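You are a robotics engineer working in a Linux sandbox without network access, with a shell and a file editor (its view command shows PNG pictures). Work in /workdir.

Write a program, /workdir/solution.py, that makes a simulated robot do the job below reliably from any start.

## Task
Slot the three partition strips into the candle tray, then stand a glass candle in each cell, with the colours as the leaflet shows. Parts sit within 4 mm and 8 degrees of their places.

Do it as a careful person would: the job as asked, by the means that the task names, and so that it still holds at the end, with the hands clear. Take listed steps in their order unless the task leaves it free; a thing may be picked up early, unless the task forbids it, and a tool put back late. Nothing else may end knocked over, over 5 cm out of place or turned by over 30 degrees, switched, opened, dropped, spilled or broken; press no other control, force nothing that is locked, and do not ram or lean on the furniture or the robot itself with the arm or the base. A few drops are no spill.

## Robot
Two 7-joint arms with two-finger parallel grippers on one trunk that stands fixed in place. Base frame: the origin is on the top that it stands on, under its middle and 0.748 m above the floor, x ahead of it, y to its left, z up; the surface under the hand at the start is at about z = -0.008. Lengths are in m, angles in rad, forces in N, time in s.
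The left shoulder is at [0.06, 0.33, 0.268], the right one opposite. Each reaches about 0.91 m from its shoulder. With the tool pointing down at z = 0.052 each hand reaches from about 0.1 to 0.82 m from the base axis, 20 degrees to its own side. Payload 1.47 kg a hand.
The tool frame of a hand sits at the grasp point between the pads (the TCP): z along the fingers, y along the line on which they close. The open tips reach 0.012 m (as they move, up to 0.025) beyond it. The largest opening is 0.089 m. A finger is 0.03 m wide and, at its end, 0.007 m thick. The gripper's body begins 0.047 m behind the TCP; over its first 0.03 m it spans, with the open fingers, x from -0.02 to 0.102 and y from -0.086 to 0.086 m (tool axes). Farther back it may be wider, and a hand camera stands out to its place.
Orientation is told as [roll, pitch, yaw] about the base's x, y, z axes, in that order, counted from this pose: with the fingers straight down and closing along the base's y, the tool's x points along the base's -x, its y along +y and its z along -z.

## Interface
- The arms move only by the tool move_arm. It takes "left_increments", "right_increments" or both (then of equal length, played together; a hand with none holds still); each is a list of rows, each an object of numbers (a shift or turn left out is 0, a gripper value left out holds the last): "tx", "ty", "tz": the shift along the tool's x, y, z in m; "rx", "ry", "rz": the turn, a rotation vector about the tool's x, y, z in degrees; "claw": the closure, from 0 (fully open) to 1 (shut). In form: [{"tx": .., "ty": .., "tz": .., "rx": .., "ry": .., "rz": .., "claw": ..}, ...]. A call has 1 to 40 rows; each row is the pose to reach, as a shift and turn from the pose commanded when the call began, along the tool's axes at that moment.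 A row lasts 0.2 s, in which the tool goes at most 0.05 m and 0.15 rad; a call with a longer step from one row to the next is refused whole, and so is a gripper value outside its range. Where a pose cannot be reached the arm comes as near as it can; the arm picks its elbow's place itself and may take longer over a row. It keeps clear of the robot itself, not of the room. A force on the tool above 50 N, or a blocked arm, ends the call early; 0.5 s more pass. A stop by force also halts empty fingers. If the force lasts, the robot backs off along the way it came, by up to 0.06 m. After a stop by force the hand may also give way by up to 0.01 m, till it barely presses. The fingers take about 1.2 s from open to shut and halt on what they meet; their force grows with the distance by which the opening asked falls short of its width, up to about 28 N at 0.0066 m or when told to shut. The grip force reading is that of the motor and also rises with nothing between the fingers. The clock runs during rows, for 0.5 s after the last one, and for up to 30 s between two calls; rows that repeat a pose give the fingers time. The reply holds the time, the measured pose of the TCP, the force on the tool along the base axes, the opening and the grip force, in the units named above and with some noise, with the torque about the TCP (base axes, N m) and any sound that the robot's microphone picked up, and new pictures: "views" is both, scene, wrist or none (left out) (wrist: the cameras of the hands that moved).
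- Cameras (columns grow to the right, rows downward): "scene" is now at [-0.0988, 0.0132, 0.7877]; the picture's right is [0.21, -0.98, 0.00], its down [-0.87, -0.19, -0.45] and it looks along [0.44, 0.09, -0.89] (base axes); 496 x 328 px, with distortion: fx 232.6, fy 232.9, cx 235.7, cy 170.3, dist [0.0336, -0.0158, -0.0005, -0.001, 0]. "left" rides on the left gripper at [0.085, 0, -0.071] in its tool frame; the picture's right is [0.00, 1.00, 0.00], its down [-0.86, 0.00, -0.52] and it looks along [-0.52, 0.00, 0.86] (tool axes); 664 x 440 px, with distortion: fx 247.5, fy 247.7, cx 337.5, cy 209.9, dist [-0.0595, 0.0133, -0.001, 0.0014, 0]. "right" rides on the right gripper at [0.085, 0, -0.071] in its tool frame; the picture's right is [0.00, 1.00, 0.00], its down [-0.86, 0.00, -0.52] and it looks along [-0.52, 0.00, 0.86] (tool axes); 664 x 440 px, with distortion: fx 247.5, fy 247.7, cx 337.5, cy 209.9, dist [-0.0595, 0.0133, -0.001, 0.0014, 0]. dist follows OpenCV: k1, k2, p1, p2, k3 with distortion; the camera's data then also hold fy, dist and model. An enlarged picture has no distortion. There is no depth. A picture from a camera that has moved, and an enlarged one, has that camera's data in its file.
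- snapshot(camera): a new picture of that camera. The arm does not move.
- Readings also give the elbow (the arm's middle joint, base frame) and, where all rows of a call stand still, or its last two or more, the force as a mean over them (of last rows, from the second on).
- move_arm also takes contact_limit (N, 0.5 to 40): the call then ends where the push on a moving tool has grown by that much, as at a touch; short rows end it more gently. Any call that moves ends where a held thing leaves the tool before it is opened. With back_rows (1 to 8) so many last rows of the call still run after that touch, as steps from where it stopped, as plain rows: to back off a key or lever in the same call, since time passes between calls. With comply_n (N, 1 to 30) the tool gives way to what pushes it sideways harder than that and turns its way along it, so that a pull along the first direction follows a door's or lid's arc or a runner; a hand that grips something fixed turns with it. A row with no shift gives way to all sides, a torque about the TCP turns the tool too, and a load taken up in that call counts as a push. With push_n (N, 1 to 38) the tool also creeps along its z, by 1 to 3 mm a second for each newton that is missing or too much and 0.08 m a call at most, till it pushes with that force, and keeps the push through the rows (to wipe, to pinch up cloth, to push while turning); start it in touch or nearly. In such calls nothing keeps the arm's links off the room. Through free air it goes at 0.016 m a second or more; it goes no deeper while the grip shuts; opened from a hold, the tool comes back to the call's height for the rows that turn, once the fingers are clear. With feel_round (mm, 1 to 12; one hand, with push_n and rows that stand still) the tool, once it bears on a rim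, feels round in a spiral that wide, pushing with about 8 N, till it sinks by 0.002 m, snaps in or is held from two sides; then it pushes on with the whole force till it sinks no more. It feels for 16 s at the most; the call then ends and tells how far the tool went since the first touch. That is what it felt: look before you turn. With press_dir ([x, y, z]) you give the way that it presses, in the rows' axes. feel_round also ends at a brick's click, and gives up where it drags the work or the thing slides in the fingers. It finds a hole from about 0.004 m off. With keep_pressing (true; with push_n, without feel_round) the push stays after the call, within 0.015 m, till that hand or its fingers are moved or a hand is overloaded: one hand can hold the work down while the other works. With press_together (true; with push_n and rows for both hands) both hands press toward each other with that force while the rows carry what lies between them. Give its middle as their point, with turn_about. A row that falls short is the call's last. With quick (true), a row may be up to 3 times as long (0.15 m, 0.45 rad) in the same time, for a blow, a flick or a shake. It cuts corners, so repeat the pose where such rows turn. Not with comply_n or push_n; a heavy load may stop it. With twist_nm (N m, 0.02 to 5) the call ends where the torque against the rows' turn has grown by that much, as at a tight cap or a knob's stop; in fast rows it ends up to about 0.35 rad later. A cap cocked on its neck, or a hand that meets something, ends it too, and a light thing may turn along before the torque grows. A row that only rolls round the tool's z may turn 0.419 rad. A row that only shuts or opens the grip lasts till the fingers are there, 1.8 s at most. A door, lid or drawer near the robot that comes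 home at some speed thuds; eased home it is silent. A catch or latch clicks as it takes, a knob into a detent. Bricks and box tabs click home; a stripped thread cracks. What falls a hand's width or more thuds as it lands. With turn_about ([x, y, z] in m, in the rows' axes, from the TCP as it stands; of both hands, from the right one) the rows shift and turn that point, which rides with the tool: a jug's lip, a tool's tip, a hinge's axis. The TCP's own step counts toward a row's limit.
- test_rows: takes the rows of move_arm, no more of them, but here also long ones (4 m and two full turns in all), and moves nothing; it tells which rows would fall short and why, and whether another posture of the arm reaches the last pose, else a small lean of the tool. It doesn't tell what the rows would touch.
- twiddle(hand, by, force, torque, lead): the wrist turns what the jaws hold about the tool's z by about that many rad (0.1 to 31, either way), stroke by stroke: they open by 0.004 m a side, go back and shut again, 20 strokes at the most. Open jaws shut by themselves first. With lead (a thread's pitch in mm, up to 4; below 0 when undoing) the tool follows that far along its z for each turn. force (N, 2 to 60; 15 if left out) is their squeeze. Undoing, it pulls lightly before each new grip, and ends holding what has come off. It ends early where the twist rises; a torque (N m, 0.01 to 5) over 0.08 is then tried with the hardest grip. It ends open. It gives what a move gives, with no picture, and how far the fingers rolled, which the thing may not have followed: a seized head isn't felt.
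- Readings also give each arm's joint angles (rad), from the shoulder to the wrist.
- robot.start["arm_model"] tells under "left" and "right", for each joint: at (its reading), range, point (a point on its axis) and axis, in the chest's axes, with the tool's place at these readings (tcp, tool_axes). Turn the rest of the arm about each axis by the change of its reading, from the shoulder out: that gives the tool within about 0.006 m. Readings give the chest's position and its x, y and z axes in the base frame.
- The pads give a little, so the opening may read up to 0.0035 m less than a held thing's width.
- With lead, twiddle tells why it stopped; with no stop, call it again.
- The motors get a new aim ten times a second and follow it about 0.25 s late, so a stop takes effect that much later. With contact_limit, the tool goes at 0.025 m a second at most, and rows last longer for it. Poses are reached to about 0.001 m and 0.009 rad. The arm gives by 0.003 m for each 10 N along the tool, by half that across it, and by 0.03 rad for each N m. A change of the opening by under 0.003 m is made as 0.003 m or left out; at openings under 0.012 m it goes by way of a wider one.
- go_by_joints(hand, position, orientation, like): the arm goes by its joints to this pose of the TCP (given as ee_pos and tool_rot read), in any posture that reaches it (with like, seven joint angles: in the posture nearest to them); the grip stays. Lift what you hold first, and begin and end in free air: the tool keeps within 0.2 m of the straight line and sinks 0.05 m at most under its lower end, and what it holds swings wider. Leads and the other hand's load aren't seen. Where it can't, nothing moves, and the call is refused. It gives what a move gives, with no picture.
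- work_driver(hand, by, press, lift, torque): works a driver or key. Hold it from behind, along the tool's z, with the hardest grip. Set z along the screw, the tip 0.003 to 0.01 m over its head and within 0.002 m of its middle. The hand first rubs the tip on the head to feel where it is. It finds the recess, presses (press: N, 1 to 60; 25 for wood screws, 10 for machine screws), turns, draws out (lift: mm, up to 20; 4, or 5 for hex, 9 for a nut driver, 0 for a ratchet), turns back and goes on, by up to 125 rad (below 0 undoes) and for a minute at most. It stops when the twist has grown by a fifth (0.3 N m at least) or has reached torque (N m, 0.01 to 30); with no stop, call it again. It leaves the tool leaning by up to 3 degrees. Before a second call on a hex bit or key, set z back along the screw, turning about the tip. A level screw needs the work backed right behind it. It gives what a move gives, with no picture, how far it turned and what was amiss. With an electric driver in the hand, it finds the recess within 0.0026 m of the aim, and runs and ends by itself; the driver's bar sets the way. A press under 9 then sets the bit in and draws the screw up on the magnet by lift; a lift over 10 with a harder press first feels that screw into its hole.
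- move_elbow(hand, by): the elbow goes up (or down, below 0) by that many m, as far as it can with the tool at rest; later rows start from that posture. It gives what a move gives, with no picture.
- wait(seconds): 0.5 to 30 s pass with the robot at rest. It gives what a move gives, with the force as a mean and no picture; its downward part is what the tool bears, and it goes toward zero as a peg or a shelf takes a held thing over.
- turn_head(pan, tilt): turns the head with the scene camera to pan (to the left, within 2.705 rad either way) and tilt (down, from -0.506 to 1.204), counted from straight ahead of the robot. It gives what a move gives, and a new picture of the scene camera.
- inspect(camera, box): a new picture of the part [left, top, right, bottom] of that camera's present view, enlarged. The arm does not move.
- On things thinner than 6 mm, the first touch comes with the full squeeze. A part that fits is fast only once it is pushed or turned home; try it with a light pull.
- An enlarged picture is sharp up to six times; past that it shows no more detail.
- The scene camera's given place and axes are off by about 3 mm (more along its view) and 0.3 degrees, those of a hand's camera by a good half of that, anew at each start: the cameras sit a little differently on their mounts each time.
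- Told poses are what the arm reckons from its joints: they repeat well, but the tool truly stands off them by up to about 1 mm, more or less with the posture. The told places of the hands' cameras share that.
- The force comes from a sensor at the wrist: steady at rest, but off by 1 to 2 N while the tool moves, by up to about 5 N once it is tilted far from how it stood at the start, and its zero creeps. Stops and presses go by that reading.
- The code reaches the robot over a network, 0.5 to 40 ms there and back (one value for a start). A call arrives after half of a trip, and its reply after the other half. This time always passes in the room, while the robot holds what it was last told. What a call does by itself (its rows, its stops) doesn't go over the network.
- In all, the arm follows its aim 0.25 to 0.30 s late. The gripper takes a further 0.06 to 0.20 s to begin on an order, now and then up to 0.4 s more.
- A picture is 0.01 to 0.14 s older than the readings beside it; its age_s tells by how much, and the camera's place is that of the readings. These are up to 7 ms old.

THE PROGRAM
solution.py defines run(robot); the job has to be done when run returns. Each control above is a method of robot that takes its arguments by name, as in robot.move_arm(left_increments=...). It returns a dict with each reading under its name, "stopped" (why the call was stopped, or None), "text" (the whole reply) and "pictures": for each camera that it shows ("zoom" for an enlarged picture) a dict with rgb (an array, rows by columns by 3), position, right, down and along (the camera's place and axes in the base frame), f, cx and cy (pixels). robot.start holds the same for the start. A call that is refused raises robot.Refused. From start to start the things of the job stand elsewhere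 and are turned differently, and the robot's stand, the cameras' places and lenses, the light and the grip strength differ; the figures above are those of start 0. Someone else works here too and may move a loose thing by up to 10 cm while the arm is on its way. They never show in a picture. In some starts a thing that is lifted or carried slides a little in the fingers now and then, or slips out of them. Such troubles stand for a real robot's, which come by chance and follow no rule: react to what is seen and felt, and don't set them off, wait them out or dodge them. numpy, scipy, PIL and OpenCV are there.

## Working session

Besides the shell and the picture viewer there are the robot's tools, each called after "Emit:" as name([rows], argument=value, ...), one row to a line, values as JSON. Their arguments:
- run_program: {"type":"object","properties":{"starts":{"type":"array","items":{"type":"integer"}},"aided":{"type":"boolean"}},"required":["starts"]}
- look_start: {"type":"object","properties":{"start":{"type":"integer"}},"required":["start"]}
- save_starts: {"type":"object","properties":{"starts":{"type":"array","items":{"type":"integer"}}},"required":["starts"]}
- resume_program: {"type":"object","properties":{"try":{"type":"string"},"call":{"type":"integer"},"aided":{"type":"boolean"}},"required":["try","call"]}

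Start 0 reads:
clock: 0.0
left_ee_pos: [0.3766, 0.1071, 0.2995]
left_tool_rot: [0.0, 0.0, 0.002]
left_contact_force: [0.0, 0.0, 0.0]
left_moment: [0.0, 0.0, 0.0]
left_gripper_width: 0.0888
left_finger_force: 0.0
left_joint angles: [0.86, -0.318, -0.215, 2.15, -0.068, 1.304, -2.466]
left_elbow: [0.0399, 0.3701, 0.562]
right_ee_pos: [0.4193, -0.1967, 0.2546]
right_tool_rot: [0.0, 0.0, 0.001]
right_contact_force: [0.0, 0.0, 0.0]
right_moment: [0.0, 0.0, 0.0]
right_gripper_width: 0.0888
right_finger_force: 0.0
right_joint angles: [1.15, -0.412, -0.695, 2.269, -0.279, 1.21, -2.545]
right_elbow: [0.0579, -0.417, 0.5531]
chest position: [-0.0001, -0.0001, 0.2681]
chest axes: [[1.0, 0.0002, 0.0], [-0.0002, 1.0, 0.0], [0.0, 0.0, 1.0]]
head pan, tilt: [0.213, 1.107]
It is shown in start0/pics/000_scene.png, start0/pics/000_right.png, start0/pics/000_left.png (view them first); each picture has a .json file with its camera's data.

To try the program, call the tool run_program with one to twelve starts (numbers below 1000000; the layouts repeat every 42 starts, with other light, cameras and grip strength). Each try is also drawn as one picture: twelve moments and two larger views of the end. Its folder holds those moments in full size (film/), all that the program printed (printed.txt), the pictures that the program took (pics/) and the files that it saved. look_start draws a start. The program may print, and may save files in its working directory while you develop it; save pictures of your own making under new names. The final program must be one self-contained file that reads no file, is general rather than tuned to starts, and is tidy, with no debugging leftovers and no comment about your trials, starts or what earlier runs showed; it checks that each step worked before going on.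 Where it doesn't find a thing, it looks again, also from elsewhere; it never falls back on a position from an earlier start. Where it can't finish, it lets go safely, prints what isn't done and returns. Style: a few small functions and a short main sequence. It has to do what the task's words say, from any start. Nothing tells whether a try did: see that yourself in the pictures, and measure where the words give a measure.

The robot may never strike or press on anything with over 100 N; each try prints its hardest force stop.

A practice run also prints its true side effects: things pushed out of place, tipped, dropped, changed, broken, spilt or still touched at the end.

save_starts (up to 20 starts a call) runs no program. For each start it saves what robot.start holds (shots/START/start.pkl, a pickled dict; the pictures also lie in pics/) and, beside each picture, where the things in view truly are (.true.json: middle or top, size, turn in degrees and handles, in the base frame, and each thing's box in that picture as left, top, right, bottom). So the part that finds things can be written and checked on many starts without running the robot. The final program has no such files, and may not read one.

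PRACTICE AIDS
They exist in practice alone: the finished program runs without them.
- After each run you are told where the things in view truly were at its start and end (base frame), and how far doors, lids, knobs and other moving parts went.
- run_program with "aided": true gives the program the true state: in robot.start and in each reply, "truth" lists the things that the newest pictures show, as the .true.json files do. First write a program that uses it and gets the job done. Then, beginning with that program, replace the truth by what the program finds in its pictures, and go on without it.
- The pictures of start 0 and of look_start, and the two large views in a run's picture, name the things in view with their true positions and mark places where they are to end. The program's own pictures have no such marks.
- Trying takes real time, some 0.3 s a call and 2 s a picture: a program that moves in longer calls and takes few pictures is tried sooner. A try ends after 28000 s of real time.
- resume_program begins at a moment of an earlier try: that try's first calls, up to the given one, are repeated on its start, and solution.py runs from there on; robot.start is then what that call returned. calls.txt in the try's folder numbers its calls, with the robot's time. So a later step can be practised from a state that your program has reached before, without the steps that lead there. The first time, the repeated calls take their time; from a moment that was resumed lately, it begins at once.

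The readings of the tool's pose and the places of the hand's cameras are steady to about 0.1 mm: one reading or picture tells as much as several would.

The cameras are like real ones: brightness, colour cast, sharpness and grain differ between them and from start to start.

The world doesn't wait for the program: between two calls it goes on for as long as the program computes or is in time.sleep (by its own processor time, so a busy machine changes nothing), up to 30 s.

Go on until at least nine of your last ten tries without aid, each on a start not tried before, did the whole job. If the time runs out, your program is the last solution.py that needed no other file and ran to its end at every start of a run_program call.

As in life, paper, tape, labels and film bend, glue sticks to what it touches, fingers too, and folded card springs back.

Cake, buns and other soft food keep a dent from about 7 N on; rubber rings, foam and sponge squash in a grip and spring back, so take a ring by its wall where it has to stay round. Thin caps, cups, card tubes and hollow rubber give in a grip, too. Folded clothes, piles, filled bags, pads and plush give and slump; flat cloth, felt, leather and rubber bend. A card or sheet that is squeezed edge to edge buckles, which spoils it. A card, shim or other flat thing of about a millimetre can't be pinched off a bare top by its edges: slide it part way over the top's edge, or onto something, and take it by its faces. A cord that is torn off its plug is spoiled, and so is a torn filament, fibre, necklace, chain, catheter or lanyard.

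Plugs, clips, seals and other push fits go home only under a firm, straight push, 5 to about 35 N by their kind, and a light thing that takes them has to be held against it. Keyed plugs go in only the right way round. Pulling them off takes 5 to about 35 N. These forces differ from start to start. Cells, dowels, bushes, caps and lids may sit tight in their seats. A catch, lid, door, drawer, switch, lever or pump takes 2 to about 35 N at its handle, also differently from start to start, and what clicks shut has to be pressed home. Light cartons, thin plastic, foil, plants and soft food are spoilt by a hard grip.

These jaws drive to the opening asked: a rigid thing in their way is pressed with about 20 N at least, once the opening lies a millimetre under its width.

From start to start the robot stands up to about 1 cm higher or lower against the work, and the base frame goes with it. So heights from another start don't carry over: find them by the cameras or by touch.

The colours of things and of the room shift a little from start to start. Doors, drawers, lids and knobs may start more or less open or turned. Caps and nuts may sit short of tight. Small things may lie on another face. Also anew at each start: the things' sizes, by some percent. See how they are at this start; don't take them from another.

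```bash
cd /workdir; ls -laR . | head -50; cat start0/pics/*.json
```

```text
.:
total 16
drwxr-xr-x  4 agent agent 4096 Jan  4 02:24 .
drwxr-xr-x 22 root  root  4096 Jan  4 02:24 ..
drwxr-xr-x  2 agent agent 4096 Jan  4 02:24 pics
drwxr-xr-x  3 agent agent 4096 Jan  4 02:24 start0

./pics:
total 8
drwxr-xr-x 2 agent agent 4096 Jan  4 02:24 .
drwxr-xr-x 4 agent agent 4096 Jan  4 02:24 ..

./start0:
total 12
drwxr-xr-x 3 agent agent 4096 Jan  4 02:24 .
drwxr-xr-x 4 agent agent 4096 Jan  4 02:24 ..
drwxr-xr-x 2 agent agent 4096 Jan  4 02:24 pics

./start0/pics:
total 1088
drwxr-xr-x 2 agent agent   4096 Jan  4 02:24 .
drwxr-xr-x 3 agent agent   4096 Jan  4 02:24 ..
-rw-r--r-- 1 agent agent    271 Jan  1  1970 000_left.json
-rw-r--r-- 1 agent agent 445984 Jan  1  1970 000_left.png
-rw-r--r-- 1 agent agent    273 Jan  1  1970 000_right.json
-rw-r--r-- 1 agent agent 372067 Jan  1  1970 000_right.png
-rw-r--r-- 1 agent agent    277 Jan  1  1970 000_scene.json
-rw-r--r-- 1 agent agent 272115 Jan  1  1970 000_scene.png
{"position": [0.2913, 0.1076, 0.3697], "right": [-0.0009, 1.0, 0.001], "down": [0.8566, 0.0003, 0.5159], "along": [0.5159, 0.0014, -0.8566], "f": 247.5, "cx": 337.5, "cy": 209.9, "fy": 247.7, "dist": [-0.0595, 0.0133, -0.001, 0.0014, 0], "model": "radial", "age_s": 0.02}{"position": [0.3343, -0.1962, 0.326], "right": [-0.0016, 1.0, 0.0009], "down": [0.8561, 0.0009, 0.5168], "along": [0.5168, 0.0016, -0.8561], "f": 247.5, "cx": 337.5, "cy": 209.9, "fy": 247.7, "dist": [-0.0595, 0.0133, -0.001, 0.0014, 0], "model": "radial", "age_s": 0.033}{"position": [-0.0988, 0.0132, 0.7877], "right": [0.2116, -0.9774, 0.0], "down": [-0.874, -0.1893, -0.4475], "along": [0.4374, 0.0947, -0.8943], "f": 232.6, "cx": 235.7, "cy": 170.3, "fy": 232.9, "dist": [0.0336, -0.0158, -0.0005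, -0.001, 0], "model": "radial", "age_s": 0.022}
```

View /workdir/start0/pics/000_scene.png

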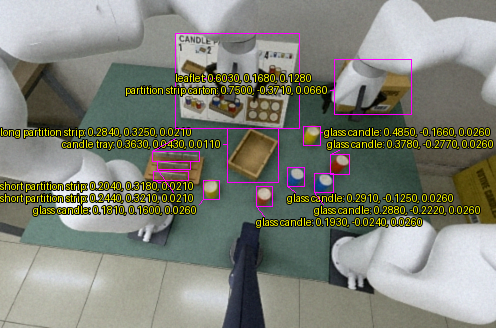

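View /workdir/start0/pics/000_right.png

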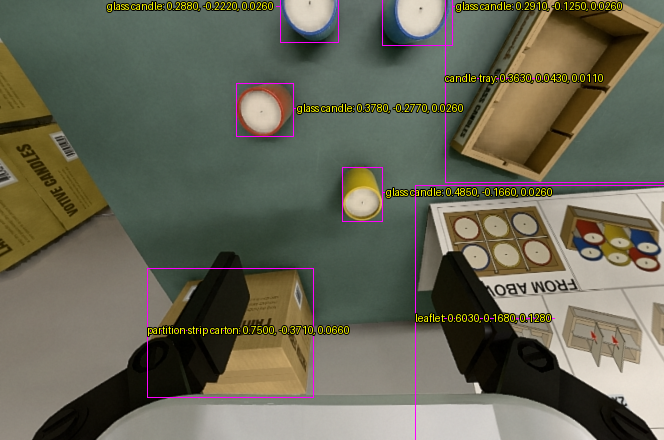

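View /workdir/start0/pics/000_left.png

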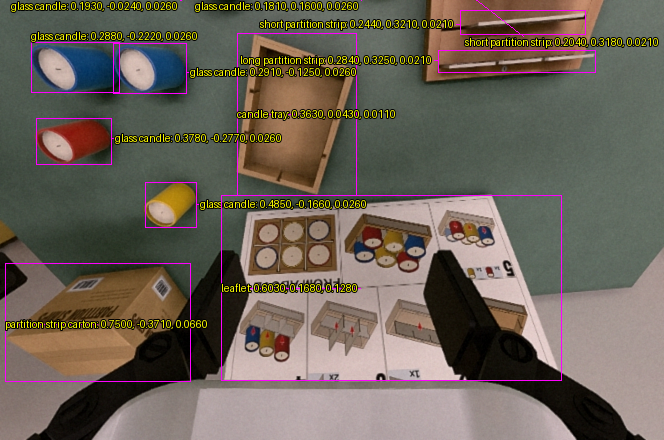

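Emit:
save_starts(starts=[0,1,2,3,4,5,6,7,8,9,10,11,12,13,14,15,16,17,18,19])

```text
shots/0: start.pkl, pics/000_scene.true.json, pics/000_right.true.json, pics/000_left.true.json
shots/1: start.pkl, pics/000_scene.true.json, pics/000_right.true.json, pics/000_left.true.json
shots/2: start.pkl, pics/000_scene.true.json, pics/000_right.true.json, pics/000_left.true.json
shots/3: start.pkl, pics/000_scene.true.json, pics/000_right.true.json, pics/000_left.true.json
shots/4: start.pkl, pics/000_scene.true.json, pics/000_right.true.json, pics/000_left.true.json
shots/5: start.pkl, pics/000_scene.true.json, pics/000_right.true.json, pics/000_left.true.json
shots/6: start.pkl, pics/000_scene.true.json, pics/000_right.true.json, pics/000_left.true.json
shots/7: start.pkl, pics/000_scene.true.json, pics/000_right.true.json, pics/000_left.true.json
shots/8: start.pkl, pics/000_scene.true.json, pics/000_right.true.json, pics/000_left.true.json
shots/9: start.pkl, pics/000_scene.true.json, pics/000_right.true.json, pics/000_left.true.json
shots/10: start.pkl, pics/000_scene.true.json, pics/000_right.true.json, pics/000_left.true.json
shots/11: start.pkl, pics/000_scene.true.json, pics/000_right.true.json, pics/000_left.true.json
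shots/12: start.pkl, pics/000_scene.true.json, pics/000_right.true.json, pics/000_left.true.json
shots/13: start.pkl, pics/000_scene.true.json, pics/000_right.true.json, pics/000_left.true.json
shots/14: start.pkl, pics/000_scene.true.json, pics/000_right.true.json, pics/000_left.true.json
shots/15: start.pkl, pics/000_scene.true.json, pics/000_right.true.json, pics/000_left.true.json
shots/16: start.pkl, pics/000_scene.true.json, pics/000_right.true.json, pics/000_left.true.json
shots/17: start.pkl, pics/000_scene.true.json, pics/000_right.true.json, pics/000_left.true.json
shots/18: start.pkl, pics/000_scene.true.json, pics/000_right.true.json, pics/000_left.true.json
shots/19: start.pkl, pics/000_scene.true.json, pics/000_right.true.json, pics/000_left.true.json
```

Emit:
look_start(start=1)

```text
clock: 0.0
left_ee_pos: [0.1269, 0.725, 0.3035]
left_tool_rot: [0.0, 0.0, 0.0]
left_contact_force: [0.0, 0.0, 0.0]
left_moment: [0.0, 0.0, 0.0]
left_gripper_width: 0.0889
left_finger_force: 0.0
left_joint angles: [-1.377, -0.267, -0.023, 2.1, -0.007, 1.307, 1.744]
left_elbow: [0.0539, 0.3039, 0.565]
right_ee_pos: [0.5155, -0.0108, 0.2517]
right_tool_rot: [0.0, 0.0, 0.0]
right_contact_force: [0.0, 0.0, 0.0]
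right_moment: [0.0, 0.0, 0.0]
right_gripper_width: 0.0889
right_finger_force: 0.1
right_joint angles: [0.244, 0.302, 0.429, 1.618, -0.131, 1.251, -2.442]
right_elbow: [0.1828, -0.2769, 0.5338]
chest position: [-0.0001, -0.0, 0.268]
chest axes: [[1.0, -0.0004, 0.0], [0.0004, 1.0, 0.0], [0.0, 0.0, 1.0]]
head pan, tilt: [0.12, 1.052]
pictures: runs/002_start1/pics/000_scene.png, runs/002_start1/pics/000_right.png, runs/002_start1/pics/000_left.png
```

```bash
cd /workdir; ls shots/0 shots/0/pics; cat shots/0/pics/000_scene.true.json; echo; nproc; free -g; python3 -c "
import pickle,cv2,scipy,numpy,sys
print(sys.version,cv2.__version__,scipy.__version__,numpy.__version__)
d=pickle.load(open('shots/0/start.pkl','rb'))
for k,v in d.items():
    if k=='pictures':
        for c,p in v.items(): print(c,{a:(b.shape if a=='rgb' else b) for a,b in p.items()})
    else: print(repr(k),v)
"; pip list 2>/dev/null
```

```text
shots/0:
pics
start.pkl

shots/0/pics:
000_left.json
000_left.png
000_left.true.json
000_right.json
000_right.png
000_right.true.json
000_scene.json
000_scene.png
000_scene.true.json
{"time_s": 0.0, "things": [{"name": "candle tray", "centre": [0.363, 0.043, 0.011], "size": [0.181, 0.126, 0.038], "yaw": -18.0, "tilt": 0, "foot_top_z": [-0.008, 0.03], "box": [227, 128, 278, 182]}, {"name": "long partition strip", "centre": [0.284, 0.325, 0.021], "size": [0.171, 0.003, 0.046], "yaw": -85.0, "tilt": 0, "foot_top_z": [-0.002, 0.044], "box": [152, 151, 199, 161]}, {"name": "short partition strip", "centre": [0.204, 0.318, 0.021], "size": [0.116, 0.003, 0.046], "yaw": -85.0, "tilt": 0, "foot_top_z": [-0.002, 0.044], "box": [153, 171, 188, 180]}, {"name": "short partition strip", "centre": [0.244, 0.321, 0.021], "size": [0.116, 0.003, 0.046], "yaw": -85.0, "tilt": 0, "foot_top_z":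 [-0.002, 0.044], "box": [157, 161, 190, 169]}, {"name": "glass candle", "centre": [0.378, -0.277, 0.026], "size": [0.048, 0.048, 0.068], "yaw": 82.0, "tilt": 0, "foot_top_z": [-0.008, 0.06], "box": [330, 154, 349, 174]}, {"name": "glass candle", "centre": [0.181, 0.16, 0.026], "size": [0.048, 0.048, 0.068], "yaw": -79.0, "tilt": 0, "foot_top_z": [-0.008, 0.06], "box": [203, 180, 219, 199]}, {"name": "glass candle", "centre": [0.291, -0.125, 0.026], "size": [0.048, 0.048, 0.068], "yaw": 12.0, "tilt": 0, "foot_top_z": [-0.008, 0.06], "box": [287, 167, 304, 186]}, {"name": "glass candle", "centre": [0.288, -0.222, 0.026], "size": [0.048, 0.048, 0.068], "yaw": 142.0, "tilt": 0, "foot_top_z": [-0.008, 0.06], "box": [314, 173, 333, 192]}, {"name": "glass candle", "centre": [0.485, -0.166, 0.026], "size": [0.048, 0.048, 0.068], "yaw": 146.0, "tilt": 0, "foot_top_z": [-0.008, 0.06], "box": [303, 126, 320, 145]}, {"name": "glass candle", "centre": [0.193, -0.024, 0.026], "size": [0.048, 0.048, 0.068], "yaw": 144.0, "tilt": 0, "foot_top_z": [-0.008, 0.06], "box": [256, 186, 272, 206]}, {"name": "leaflet", "centre": [0.603, 0.168, 0.128], "size": [0.433, 0.198, 0.273], "yaw": -85.0, "tilt": 0, "foot_top_z": [-0.008, 0.265], "box": [175, 33, 299, 128]}, {"name": "partition strip carton", "centre": [0.75, -0.371, 0.066], "size": [0.221, 0.144, 0.149], "yaw": -81.0, "tilt": 0, "foot_top_z": [-0.008, 0.141], "box": [334, 59, 411, 114]}]}
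2
               total        used        free      shared  buff/cache   available
Mem:               3           0           3           0           0           3
Swap:              0           0           0
3.13.15 (main, Aug  5 2026, 12:25:43) [GCC 15.3.0] 4.12.0 1.16.1 2.3.5
'stopped' None
'text' clock: 0.0
left_ee_pos: [0.3766, 0.1071, 0.2995]
left_tool_rot: [0.0, 0.0, 0.002]
left_contact_force: [0.0, 0.0, 0.0]
left_moment: [0.0, 0.0, 0.0]
left_gripper_width: 0.0888
left_finger_force: 0.0
left_joint angles: [0.86, -0.318, -0.215, 2.15, -0.068, 1.304, -2.466]
left_elbow: [0.0399, 0.3701, 0.562]
right_ee_pos: [0.4193, -0.1967, 0.2546]
right_tool_rot: [0.0, 0.0, 0.001]
right_contact_force: [0.0, 0.0, 0.0]
right_moment: [0.0, 0.0, 0.0]
right_gripper_width: 0.0888
right_finger_force: 0.0
right_joint angles: [1.15, -0.412, -0.695, 2.269, -0.279, 1.21, -2.545]
right_elbow: [0.0579, -0.417, 0.5531]
chest position: [-0.0001, -0.0001, 0.2681]
chest axes: [[1.0, 0.0002, 0.0], [-0.0002, 1.0, 0.0], [0.0, 0.0, 1.0]]
head pan, tilt: [0.213, 1.107]
'clock' 0.0
'left_ee_pos' [0.3766, 0.1071, 0.2995]
'left_tool_rot' [0.0, 0.0, 0.002]
'left_contact_force' [0.0, 0.0, 0.0]
'left_moment' [0.0, 0.0, 0.0]
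'left_gripper_width' 0.0888
'left_finger_force' 0.0
'left_joint angles' [0.86, -0.318, -0.215, 2.15, -0.068, 1.304, -2.466]
'left_elbow' [0.0399, 0.3701, 0.562]
'right_ee_pos' [0.4193, -0.1967, 0.2546]
'right_tool_rot' [0.0, 0.0, 0.001]
'right_contact_force' [0.0, 0.0, 0.0]
'right_moment' [0.0, 0.0, 0.0]
'right_gripper_width' 0.0888
'right_finger_force' 0.0
'right_joint angles' [1.15, -0.412, -0.695, 2.269, -0.279, 1.21, -2.545]
'right_elbow' [0.0579, -0.417, 0.5531]
'chest position' [-0.0001, -0.0001, 0.2681]
'chest axes' [[1.0, 0.0002, 0.0], [-0.0002, 1.0, 0.0], [0.0, 0.0, 1.0]]
'head pan, tilt' [0.213, 1.107]
scene {'position': array([-0.0988,  0.0132,  0.7877]), 'right': array([ 0.2116, -0.9774,  0.    ]), 'down': array([-0.874 , -0.1893, -0.4475]), 'along': array([ 0.4374,  0.0947, -0.8943]), 'f': 232.6, 'cx': 235.7, 'cy': 170.3, 'fy': 232.9, 'dist': array([ 0.0336, -0.0158, -0.0005, -0.001 ,  0.    ]), 'model': 'radial', 'age_s': 0.022, 'rgb': (328, 496, 3)}
right {'position': array([ 0.3343, -0.1962,  0.326 ]), 'right': array([-1.6e-03,  1.0e+00,  9.0e-04]), 'down': array([0.8561, 0.0009, 0.5168]), 'along': array([ 0.5168,  0.0016, -0.8561]), 'f': 247.5, 'cx': 337.5, 'cy': 209.9, 'fy': 247.7, 'dist': array([-0.0595,  0.0133, -0.001 ,  0.0014,  0.    ]), 'model': 'radial', 'age_s': 0.033, 'rgb': (440, 664, 3)}
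left {'position': array([0.2913, 0.1076, 0.3697]), 'right': array([-9.e-04,  1.e+00,  1.e-03]), 'down': array([8.566e-01, 3.000e-04, 5.159e-01]), 'along': array([ 0.5159,  0.0014, -0.8566]), 'f': 247.5, 'cx': 337.5, 'cy': 209.9, 'fy': 247.7, 'dist': array([-0.0595,  0.0133, -0.001 ,  0.0014,  0.    ]), 'model': 'radial', 'age_s': 0.02, 'rgb': (440, 664, 3)}
'arm_model' {'left': {'at': [0.8608, -0.31835, -0.21398, 2.15042, -0.06877, 1.30359, -2.46528], 'range': [[-3.05433, 3.05433], [-2.02458, 2.05949], [-3.05433, 3.05433], [-0.05236, 3.15905], [-3.05433, 3.05433], [-1.65806, 3.10669], [-3.05433, 3.05433]], 'point': [[0.06, 0.33, 0.0], [0.06, 0.33, 0.0], [0.0002, 0.3995, 0.2783], [0.0404, 0.3699, 0.2944], [0.3175, 0.1547, 0.2784], [0.3175, 0.1547, 0.2784], [0.3768, 0.1072, 0.1814]], 'axis': [[0.0, 0.0, -1.0], [0.7584, 0.6518, 0.0], [0.204, -0.2373, -0.9498], [0.6097, 0.7899, -0.0664], [-0.7526, 0.6031, 0.2644], [0.6253, 0.7804, -0.0002], [0.0004, -0.0001, 1.0]], 'slides': [False, False, False, False, False, False, False], 'tcp': [0.3767, 0.1072, 0.0316], 'tool_axes': [[-1.0, -0.0007, 0.0004], [-0.0007, 1.0, 0.0001], [-0.0004, 0.0001, -1.0]]}, 'right': {'at': [1.14965, -0.41225, -0.69534, 2.2691, -0.27838, 1.20899, -2.54504], 'range': [[-3.05433, 3.05433], [-2.02458, 2.05949], [-3.05433, 3.05433], [-0.05236, 3.15905], [-3.05433, 3.05433], [-1.65806, 3.10669], [-3.05433, 3.05433]], 'point': [[0.06, -0.33, 0.0], [0.06, -0.33, 0.0], [0.012, -0.4372, 0.2685], [0.0578, -0.4172, 0.2846], [0.3564, -0.2397, 0.2333], [0.3564, -0.2397, 0.2333], [0.4193, -0.1969, 0.1364]], 'axis': [[0.0, 0.0, 1.0], [-0.9126, 0.4088, 0.0], [-0.1638, -0.3657, 0.9162], [-0.4609, 0.8495, 0.2567], [0.7734, 0.5263, -0.3534], [-0.5628, 0.8266, -0.0004], [0.0007, 0.0, -1.0]], 'slides': [False, False, False,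 False, False, False, False], 'tcp': [0.4194, -0.1969, -0.0134], 'tool_axes': [[-1.0, -0.0012, -0.0007], [-0.0012, 1.0, 0.0], [0.0007, 0.0, -1.0]]}}
```

Emit:
save_starts(starts=[20,21,22,23,24,25,26,27,28,29])

```text
shots/20: start.pkl, pics/000_scene.true.json, pics/000_right.true.json, pics/000_left.true.json
shots/21: start.pkl, pics/000_scene.true.json, pics/000_right.true.json, pics/000_left.true.json
shots/22: start.pkl, pics/000_scene.true.json, pics/000_right.true.json, pics/000_left.true.json
shots/23: start.pkl, pics/000_scene.true.json, pics/000_right.true.json, pics/000_left.true.json
shots/24: start.pkl, pics/000_scene.true.json, pics/000_right.true.json, pics/000_left.true.json
shots/25: start.pkl, pics/000_scene.true.json, pics/000_right.true.json, pics/000_left.true.json
shots/26: start.pkl, pics/000_scene.true.json, pics/000_right.true.json, pics/000_left.true.json
shots/27: start.pkl, pics/000_scene.true.json, pics/000_right.true.json, pics/000_left.true.json
shots/28: start.pkl, pics/000_scene.true.json, pics/000_right.true.json, pics/000_left.true.json
shots/29: start.pkl, pics/000_scene.true.json, pics/000_right.true.json, pics/000_left.true.json
```

```bash
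cd /workdir; mkdir -p dev view; cat > dev/mont.py <<'E'
import pickle,json,numpy as np,cv2
for k in range(0,30,12):
    ims=[]
    for s in range(k,min(k+12,30)):
        d=pickle.load(open(f'shots/{s}/start.pkl','rb'))
        im=d['pictures']['scene']['rgb'][:,:,::-1].copy()
        cv2.putText(im,str(s),(5,320),0,0.8,(0,0,255),2)
        ims.append(im)
    while len(ims)%3: ims.append(ims[0]*0)
    cv2.imwrite(f'view/m{k}.png',np.vstack([np.hstack(ims[i:i+3]) for i in range(0,len(ims),3)]))
for s in range(30):
    d=pickle.load(open(f'shots/{s}/start.pkl','rb'))
    T={}
    for c in ['scene','left','right']:
        for t in json.load(open(f'shots/{s}/pics/000_{c}.true.json'))['things']:
            T[(t['name'],tuple(t['centre']))]=t
    print(s,'L',d['left_ee_pos'],'R',d['right_ee_pos'],d['head pan, tilt'])
    o=''
    cs=[]
    for (n,c),t in T.items():
        if n=='glass candle': cs.append(c[:2]); sz=t['size']; continue
        o+=f"  {n.replace('partition ','')[:12]} {c[:2]} {t['size'] if 'tray' in n or 'long' in n else ''} {t['yaw']:.0f}"
    print(o); print('   ',cs,sz)
E
python3 dev/mont.py
```

```text
0 L [0.3766, 0.1071, 0.2995] R [0.4193, -0.1967, 0.2546] [0.213, 1.107]
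  candle tray (0.363, 0.043) [0.181, 0.126, 0.038] -18  long strip (0.284, 0.325) [0.171, 0.003, 0.046] -85  short strip (0.204, 0.318)  -85  short strip (0.244, 0.321)  -85  leaflet (0.603, 0.168)  -85  strip carton (0.75, -0.371)  -81
    [(0.378, -0.277), (0.181, 0.16), (0.291, -0.125), (0.288, -0.222), (0.485, -0.166), (0.193, -0.024)] [0.048, 0.048, 0.068]
1 L [0.1269, 0.725, 0.3035] R [0.5155, -0.0108, 0.2517] [0.12, 1.052]
  candle tray (0.213, 0.169) [0.181, 0.126, 0.038] -17  long strip (0.295, 0.393) [0.171, 0.003, 0.046] -92  short strip (0.215, 0.396)  -92  short strip (0.255, 0.395)  -92  leaflet (0.59, 0.167)  -108  strip carton (0.672, -0.353)  -88
    [(0.142, -0.07), (0.229, -0.031), (0.335, -0.155), (0.097, -0.223), (0.315, 0.02), (0.375, 0.128)] [0.048, 0.048, 0.068]
2 L [0.3531, 0.1701, 0.3377] R [0.4526, -0.0961, 0.2808] [0.147, 1.138]
  candle tray (0.275, 0.057) [0.181, 0.125, 0.038] -84  long strip (0.288, 0.297) [0.17, 0.003, 0.046] -91  short strip (0.208, 0.299)  -91  short strip (0.248, 0.298)  -91  leaflet (0.563, 0.052)  -95
    [(0.397, 0.024), (0.151, -0.223), (0.299, -0.177), (0.127, -0.012), (0.15, -0.098), (0.371, 0.263)] [0.048, 0.048, 0.068]
3 L [0.4348, 0.1578, 0.282] R [0.4412, -0.1397, 0.2714] [-0.129, 1.185]
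  candle tray (0.265, 0.018) [0.169, 0.117, 0.036] -94  long strip (0.285, 0.217) [0.159, 0.003, 0.043] -88  short strip (0.21, 0.214)  -88  short strip (0.247, 0.216)  -88  leaflet (0.584, -0.045)  -79
    [(0.005, -0.101), (0.401, -0.105), (0.146, -0.226), (0.381, -0.19), (0.114, 0.091), (0.27, -0.144)] [0.045, 0.045, 0.064]
4 L [0.3866, 0.0624, 0.3311] R [0.3949, -0.2415, 0.3137] [-0.003, 1.058]
  candle tray (0.261, 0.003) [0.173, 0.12, 0.037] -105  long strip (0.324, 0.209) [0.163, 0.003, 0.044] -94  short strip (0.247, 0.215)  -94  short strip (0.286, 0.212)  -94  leaflet (0.561, -0.026)  -90
    [(0.307, -0.161), (0.251, -0.239), (0.373, -0.228), (0.474, -0.285), (0.4, -0.132), (0.407, -0.04)] [0.046, 0.046, 0.065]
5 L [0.3898, 0.0362, 0.3061] R [0.4216, -0.3962, 0.2694] [-0.005, 1.101]
  candle tray (0.277, -0.022) [0.193, 0.134, 0.041] -92  long strip (0.324, 0.199) [0.182, 0.003, 0.049] -92  short strip (0.238, 0.202)  -92  short strip (0.281, 0.201)  -92  leaflet (0.593, -0.153)  -98  strip carton (0.692, -0.551)  -88
    [(0.021, -0.197), (0.129, 0.03), (0.191, -0.254), (0.277, -0.287), (0.393, -0.096), (0.389, -0.317)] [0.051, 0.051, 0.073]
6 L [0.3901, 0.037, 0.2835] R [0.3971, -0.4356, 0.3419] [-0.072, 1.15]
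  candle tray (0.329, -0.11) [0.181, 0.126, 0.038] -8  long strip (0.294, 0.237) [0.171, 0.003, 0.046] -93  short strip (0.213, 0.24)  -93  short strip (0.253, 0.238)  -93  leaflet (0.566, 0.039)  -98  strip carton (0.659, -0.516)  -89
    [(0.179, -0.21), (0.138, 0.039), (0.271, -0.279), (0.106, -0.093), (0.184, -0.077), (0.073, -0.199)] [0.048, 0.048, 0.068]
7 L [0.461, -0.0414, 0.2211] R [0.068, -0.7304, 0.3017] [-0.55, 1.183]
  candle tray (0.216, -0.343) [0.17, 0.118, 0.036] 83  long strip (0.108, -0.545) [0.16, 0.003, 0.043] 85  short strip (0.183, -0.551)  85  short strip (0.146, -0.548)  85
    [(0.105, 0.029), (0.263, -0.113), (0.068, -0.219), (0.346, 0.024), (0.28, -0.205), (0.366, -0.13)] [0.045, 0.045, 0.064]
8 L [0.4629, -0.0069, 0.2468] R [0.0682, -0.7303, 0.353] [-0.724, 1.115]
  candle tray (0.229, -0.227) [0.184, 0.128, 0.039] 175  long strip (0.279, 0.021) [0.174, 0.003, 0.047] -83  short strip (0.198, 0.012)  -83  short strip (0.239, 0.017)  -83  leaflet (0.582, -0.248)  -88
    [(0.443, -0.569), (0.393, -0.315), (0.285, -0.566), (0.132, -0.452), (0.343, -0.075), (0.264, -0.383)] [0.049, 0.049, 0.069]
9 L [0.4192, 0.1963, 0.3006] R [0.4331, -0.1632, 0.2827] [0.204, 1.162]
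  candle tray (0.394, 0.108) [0.19, 0.132, 0.04] -96  long strip (0.331, 0.318) [0.179, 0.003, 0.049] -94  short strip (0.247, 0.323)  -94  short strip (0.289, 0.32)  -94  leaflet (0.597, 0.2)  -94  strip carton (0.683, -0.44)  -90
    [(0.091, -0.192), (0.094, -0.076), (0.386, -0.04), (0.126, 0.023), (0.192, -0.112), (0.193, -0.232)] [0.051, 0.051, 0.072]
10 L [0.0738, 0.7298, 0.3253] R [0.463, 0.0049, 0.2566] [0.436, 1.223]
  candle tray (0.211, 0.212) [0.172, 0.119, 0.036] -174  long strip (0.274, 0.39) [0.162, 0.003, 0.044] -87  short strip (0.198, 0.385)  -87  short strip (0.236, 0.387)  -87  leaflet (0.597, 0.187)  -81
    [(0.122, -0.021), (0.422, 0.067), (0.242, -0.114), (0.204, 0.043), (0.014, -0.149), (0.394, 0.252)] [0.046, 0.046, 0.065]
11 L [0.3789, 0.3459, 0.33] R [0.39, -0.0419, 0.3012] [0.054, 1.182]
  candle tray (0.306, 0.164) [0.19, 0.132, 0.04] 164  long strip (0.327, 0.361) [0.18, 0.003, 0.049] -95  short strip (0.243, 0.368)  -95  short strip (0.285, 0.364)  -95  leaflet (0.584, -0.011)  -101
    [(0.03, -0.121), (0.199, -0.088), (0.385, 0.018), (0.375, -0.186), (0.165, -0.219), (0.283, -0.093)] [0.051, 0.051, 0.072]
12 L [0.4547, 0.0855, 0.2745] R [0.4231, -0.2973, 0.2424] [-0.353, 1.065]
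  candle tray (0.271, 0.035) [0.185, 0.129, 0.039] -166  long strip (0.209, 0.212) [0.175, 0.003, 0.047] -85  short strip (0.126, 0.205)  -85  short strip (0.167, 0.208)  -85  leaflet (0.526, -0.09)  -85  strip carton (0.667, -0.488)  -81
    [(0.265, -0.128), (0.183, -0.123), (0.333, -0.257), (0.052, -0.141), (0.153, -0.239), (0.256, -0.308)] [0.049, 0.049, 0.07]
13 L [0.3741, 0.2713, 0.3524] R [0.3905, -0.0305, 0.2894] [0.075, 1.166]
  candle tray (0.179, 0.157) [0.175, 0.121, 0.037] 150  long strip (0.288, 0.349) [0.165, 0.003, 0.045] -94  short strip (0.21, 0.354)  -94  short strip (0.249, 0.352)  -94  leaflet (0.56, 0.022)  -87
    [(0.338, 0.108), (0.213, -0.032), (0.239, -0.251), (0.121, -0.023), (0.134, -0.149), (0.357, -0.067)] [0.047, 0.047, 0.066]
14 L [0.3867, 0.2542, 0.3] R [0.386, -0.0662, 0.2847] [0.161, 1.152]
  candle tray (0.262, 0.011) [0.19, 0.132, 0.04] -91  long strip (0.28, 0.24) [0.18, 0.003, 0.049] -84  short strip (0.196, 0.231)  -84  short strip (0.238, 0.236)  -84  leaflet (0.604, -0.022)  -98
    [(0.239, -0.154), (0.396, 0.029), (0.415, -0.054), (0.131, -0.101), (0.153, 0.212), (0.233, -0.265)] [0.051, 0.051, 0.072]
15 L [0.3604, 0.2895, 0.3355] R [0.5218, -0.0134, 0.2669] [0.066, 1.096]
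  candle tray (0.205, 0.137) [0.174, 0.121, 0.037] 65  long strip (0.259, 0.422) [0.165, 0.003, 0.045] -85  short strip (0.182, 0.414)  -85  short strip (0.22, 0.418)  -85  leaflet (0.562, 0.14)  -82  strip carton (0.726, -0.273)  -81
    [(0.154, -0.074), (0.372, 0.327), (0.236, -0.073), (0.371, 0.188), (0.087, -0.2), (0.34, -0.19)] [0.047, 0.047, 0.066]
16 L [0.4149, 0.205, 0.317] R [0.4294, -0.1739, 0.2615] [0.168, 1.171]
  candle tray (0.071, 0.179) [0.174, 0.121, 0.037] 170  long strip (0.295, 0.26) [0.164, 0.003, 0.044] -86  short strip (0.218, 0.255)  -86  short strip (0.256, 0.258)  -86  leaflet (0.603, 0.049)  -83
    [(0.394, -0.215), (0.553, -0.258), (0.261, -0.247), (0.343, -0.319), (0.226, -0.142), (0.382, -0.011)] [0.046, 0.046, 0.066]
17 L [0.3735, 0.1165, 0.3398] R [0.4175, -0.1991, 0.2874] [0.098, 1.089]
  candle tray (0.307, 0.031) [0.194, 0.135, 0.041] 166  long strip (0.271, 0.305) [0.183, 0.003, 0.05] -87  short strip (0.185, 0.3)  -87  short strip (0.228, 0.303)  -87  leaflet (0.556, 0.105)  -82  strip carton (0.706, -0.408)  -83
    [(-0.001, -0.134), (0.081, 0.114), (0.188, -0.229), (0.337, -0.193), (0.091, -0.131), (0.167, -0.137)] [0.052, 0.052, 0.073]
18 L [0.4629, -0.0179, 0.3295] R [0.3591, -0.3951, 0.3338] [-0.377, 1.061]
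  candle tray (0.357, -0.137) [0.192, 0.133, 0.04] 93  long strip (0.308, 0.081) [0.181, 0.003, 0.049] -83  short strip (0.224, 0.071)  -83  short strip (0.266, 0.076)  -83  leaflet (0.594, -0.128)  -97
    [(0.322, -0.342), (0.156, -0.156), (0.424, -0.366), (0.401, -0.282), (0.246, -0.499)] [0.051, 0.051, 0.072]
19 L [0.363, 0.2872, 0.3275] R [0.4592, -0.0576, 0.2707] [0.206, 1.093]
  candle tray (0.208, 0.11) [0.188, 0.131, 0.04] -15  long strip (0.339, 0.358) [0.178, 0.003, 0.048] -95  short strip (0.256, 0.366)  -95  short strip (0.298, 0.362)  -95  leaflet (0.621, 0.073)  -81
    [(0.225, -0.152), (0.385, 0.156), (0.201, -0.032), (0.073, -0.145), (0.341, -0.142), (0.309, -0.042)] [0.05, 0.05, 0.071]
20 L [0.4553, 0.0814, 0.2755] R [0.4571, -0.4498, 0.2461] [-0.173, 1.138]
  candle tray (0.263, -0.029) [0.182, 0.126, 0.038] -115  long strip (0.309, 0.232) [0.172, 0.003, 0.046] -89  short strip (0.229, 0.231)  -89  short strip (0.269, 0.232)  -89  leaflet (0.599, 0.05)  -86  strip carton (0.722, -0.496)  -85
    [(0.109, -0.189), (0.233, -0.199), (0.119, 0.016), (0.414, 0.094), (0.253, -0.362), (0.301, -0.278)] [0.048, 0.048, 0.069]
21 L [0.3791, 0.0983, 0.3331] R [0.4525, -0.2835, 0.2427] [-0.089, 1.068]
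  candle tray (0.234, -0.03) [0.189, 0.131, 0.04] -12  long strip (0.294, 0.172) [0.179, 0.003, 0.048] -84  short strip (0.21, 0.162)  -84  short strip (0.252, 0.167)  -84  leaflet (0.611, 0.033)  -87  strip carton (0.772, -0.514)  -80
    [(0.45, -0.206), (0.541, -0.308), (0.21, -0.196), (0.313, -0.174), (0.413, -0.119), (0.431, 0.031)] [0.05, 0.05, 0.071]
22 L [0.3937, 0.2432, 0.3169] R [0.3761, -0.1107, 0.3008] [0.206, 1.171]
  candle tray (0.234, 0.104) [0.191, 0.133, 0.04] -56  long strip (0.306, 0.343) [0.18, 0.003, 0.049] -90  short strip (0.221, 0.342)  -90  short strip (0.264, 0.342)  -90  leaflet (0.589, 0.059)  -93
    [(0.266, -0.28), (0.4, 0.037), (0.414, 0.152), (0.213, -0.182), (0.08, -0.208), (0.156, -0.07)] [0.051, 0.051, 0.072]
23 L [0.3901, -0.0298, 0.3076] R [0.4748, -0.4193, 0.2969] [-0.056, 1.086]
  candle tray (0.224, -0.053) [0.168, 0.117, 0.036] 96  long strip (0.269, 0.231) [0.159, 0.003, 0.043] -83  short strip (0.194, 0.222)  -83  short strip (0.231, 0.226)  -83  leaflet (0.586, 0.073)  -82  strip carton (0.756, -0.451)  -79
    [(0.468, -0.265), (0.439, -0.028), (0.301, -0.243), (0.155, 0.082), (0.236, -0.296), (0.348, -0.354)] [0.045, 0.045, 0.064]
24 L [0.3842, 0.0746, 0.3039] R [0.381, -0.2633, 0.3219] [0.056, 1.178]
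  candle tray (0.263, 0.046) [0.182, 0.126, 0.038] -81  long strip (0.272, 0.264) [0.172, 0.003, 0.047] -91  short strip (0.191, 0.266)  -91  short strip (0.231, 0.265)  -91  leaflet (0.546, 0.05)  -77  strip carton (0.657, -0.478)  -87
    [(0.195, -0.307), (0.349, -0.31), (0.284, -0.125), (0.252, -0.209), (0.081, -0.093), (0.404, -0.206)] [0.049, 0.049, 0.069]
25 L [0.4637, 0.2325, 0.2454] R [0.4447, -0.1286, 0.2852] [0.063, 1.189]
  candle tray (0.159, 0.082) [0.179, 0.124, 0.038] -72  long strip (0.279, 0.314) [0.169, 0.003, 0.046] -88  short strip (0.2, 0.311)  -88  short strip (0.24, 0.312)  -88  leaflet (0.544, -0.015)  -83  strip carton (0.699, -0.41)  -84
    [(0.312, -0.302), (0.031, -0.226), (0.338, 0.195), (0.373, 0.031), (0.264, -0.198), (0.189, -0.079)] [0.048, 0.048, 0.067]
26 L [0.4584, -0.0633, 0.2241] R [0.0687, -0.7306, 0.2842] [-0.501, 1.143]
  candle tray (0.331, -0.149) [0.183, 0.127, 0.039] -77  long strip (0.276, 0.078) [0.173, 0.003, 0.047] -88  short strip (0.194, 0.076)  -88  short strip (0.235, 0.077)  -88  leaflet (0.565, -0.081)  -84
    [(0.206, -0.552), (0.102, -0.044), (0.277, -0.427), (0.158, -0.232), (0.057, -0.497), (0.361, 0.004)] [0.049, 0.049, 0.069]
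27 L [0.3996, 0.2335, 0.3313] R [0.5504, -0.073, 0.2658] [0.077, 1.171]
  candle tray (0.323, 0.065) [0.167, 0.116, 0.035] -127  long strip (0.328, 0.296) [0.158, 0.003, 0.043] -94  short strip (0.253, 0.301)  -94  short strip (0.291, 0.299)  -94  leaflet (0.598, 0.063)  -89
    [(0.05, -0.093), (0.162, 0.216), (0.284, -0.098), (0.319, -0.316), (0.147, 0.049), (0.222, -0.294)] [0.045, 0.045, 0.063]
28 L [0.39, -0.0387, 0.2796] R [0.4484, -0.4579, 0.2576] [-0.246, 1.162]
  candle tray (0.201, -0.01) [0.179, 0.124, 0.038] -125  long strip (0.316, 0.22) [0.169, 0.003, 0.046] -96  short strip (0.237, 0.229)  -96  short strip (0.277, 0.224)  -96  leaflet (0.557, -0.05)  -83  strip carton (0.633, -0.555)  -92
    [(0.034, -0.135), (0.227, -0.214), (0.246, -0.391), (0.313, -0.193), (0.104, -0.173), (0.361, 0.018)] [0.048, 0.048, 0.068]
29 L [0.3899, 0.0358, 0.2827] R [0.3874, -0.2527, 0.2926] [0.129, 1.157]
  candle tray (0.263, -0.057) [0.182, 0.126, 0.038] -92  long strip (0.293, 0.216) [0.172, 0.003, 0.047] -86  short strip (0.213, 0.21)  -86  short strip (0.253, 0.213)  -86  leaflet (0.605, -0.041)  -91
    [(0.258, -0.271), (0.116, -0.133), (0.438, -0.211), (0.43, -0.089), (0.106, -0.048), (0.389, 0.005)] [0.049, 0.049, 0.069]
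```

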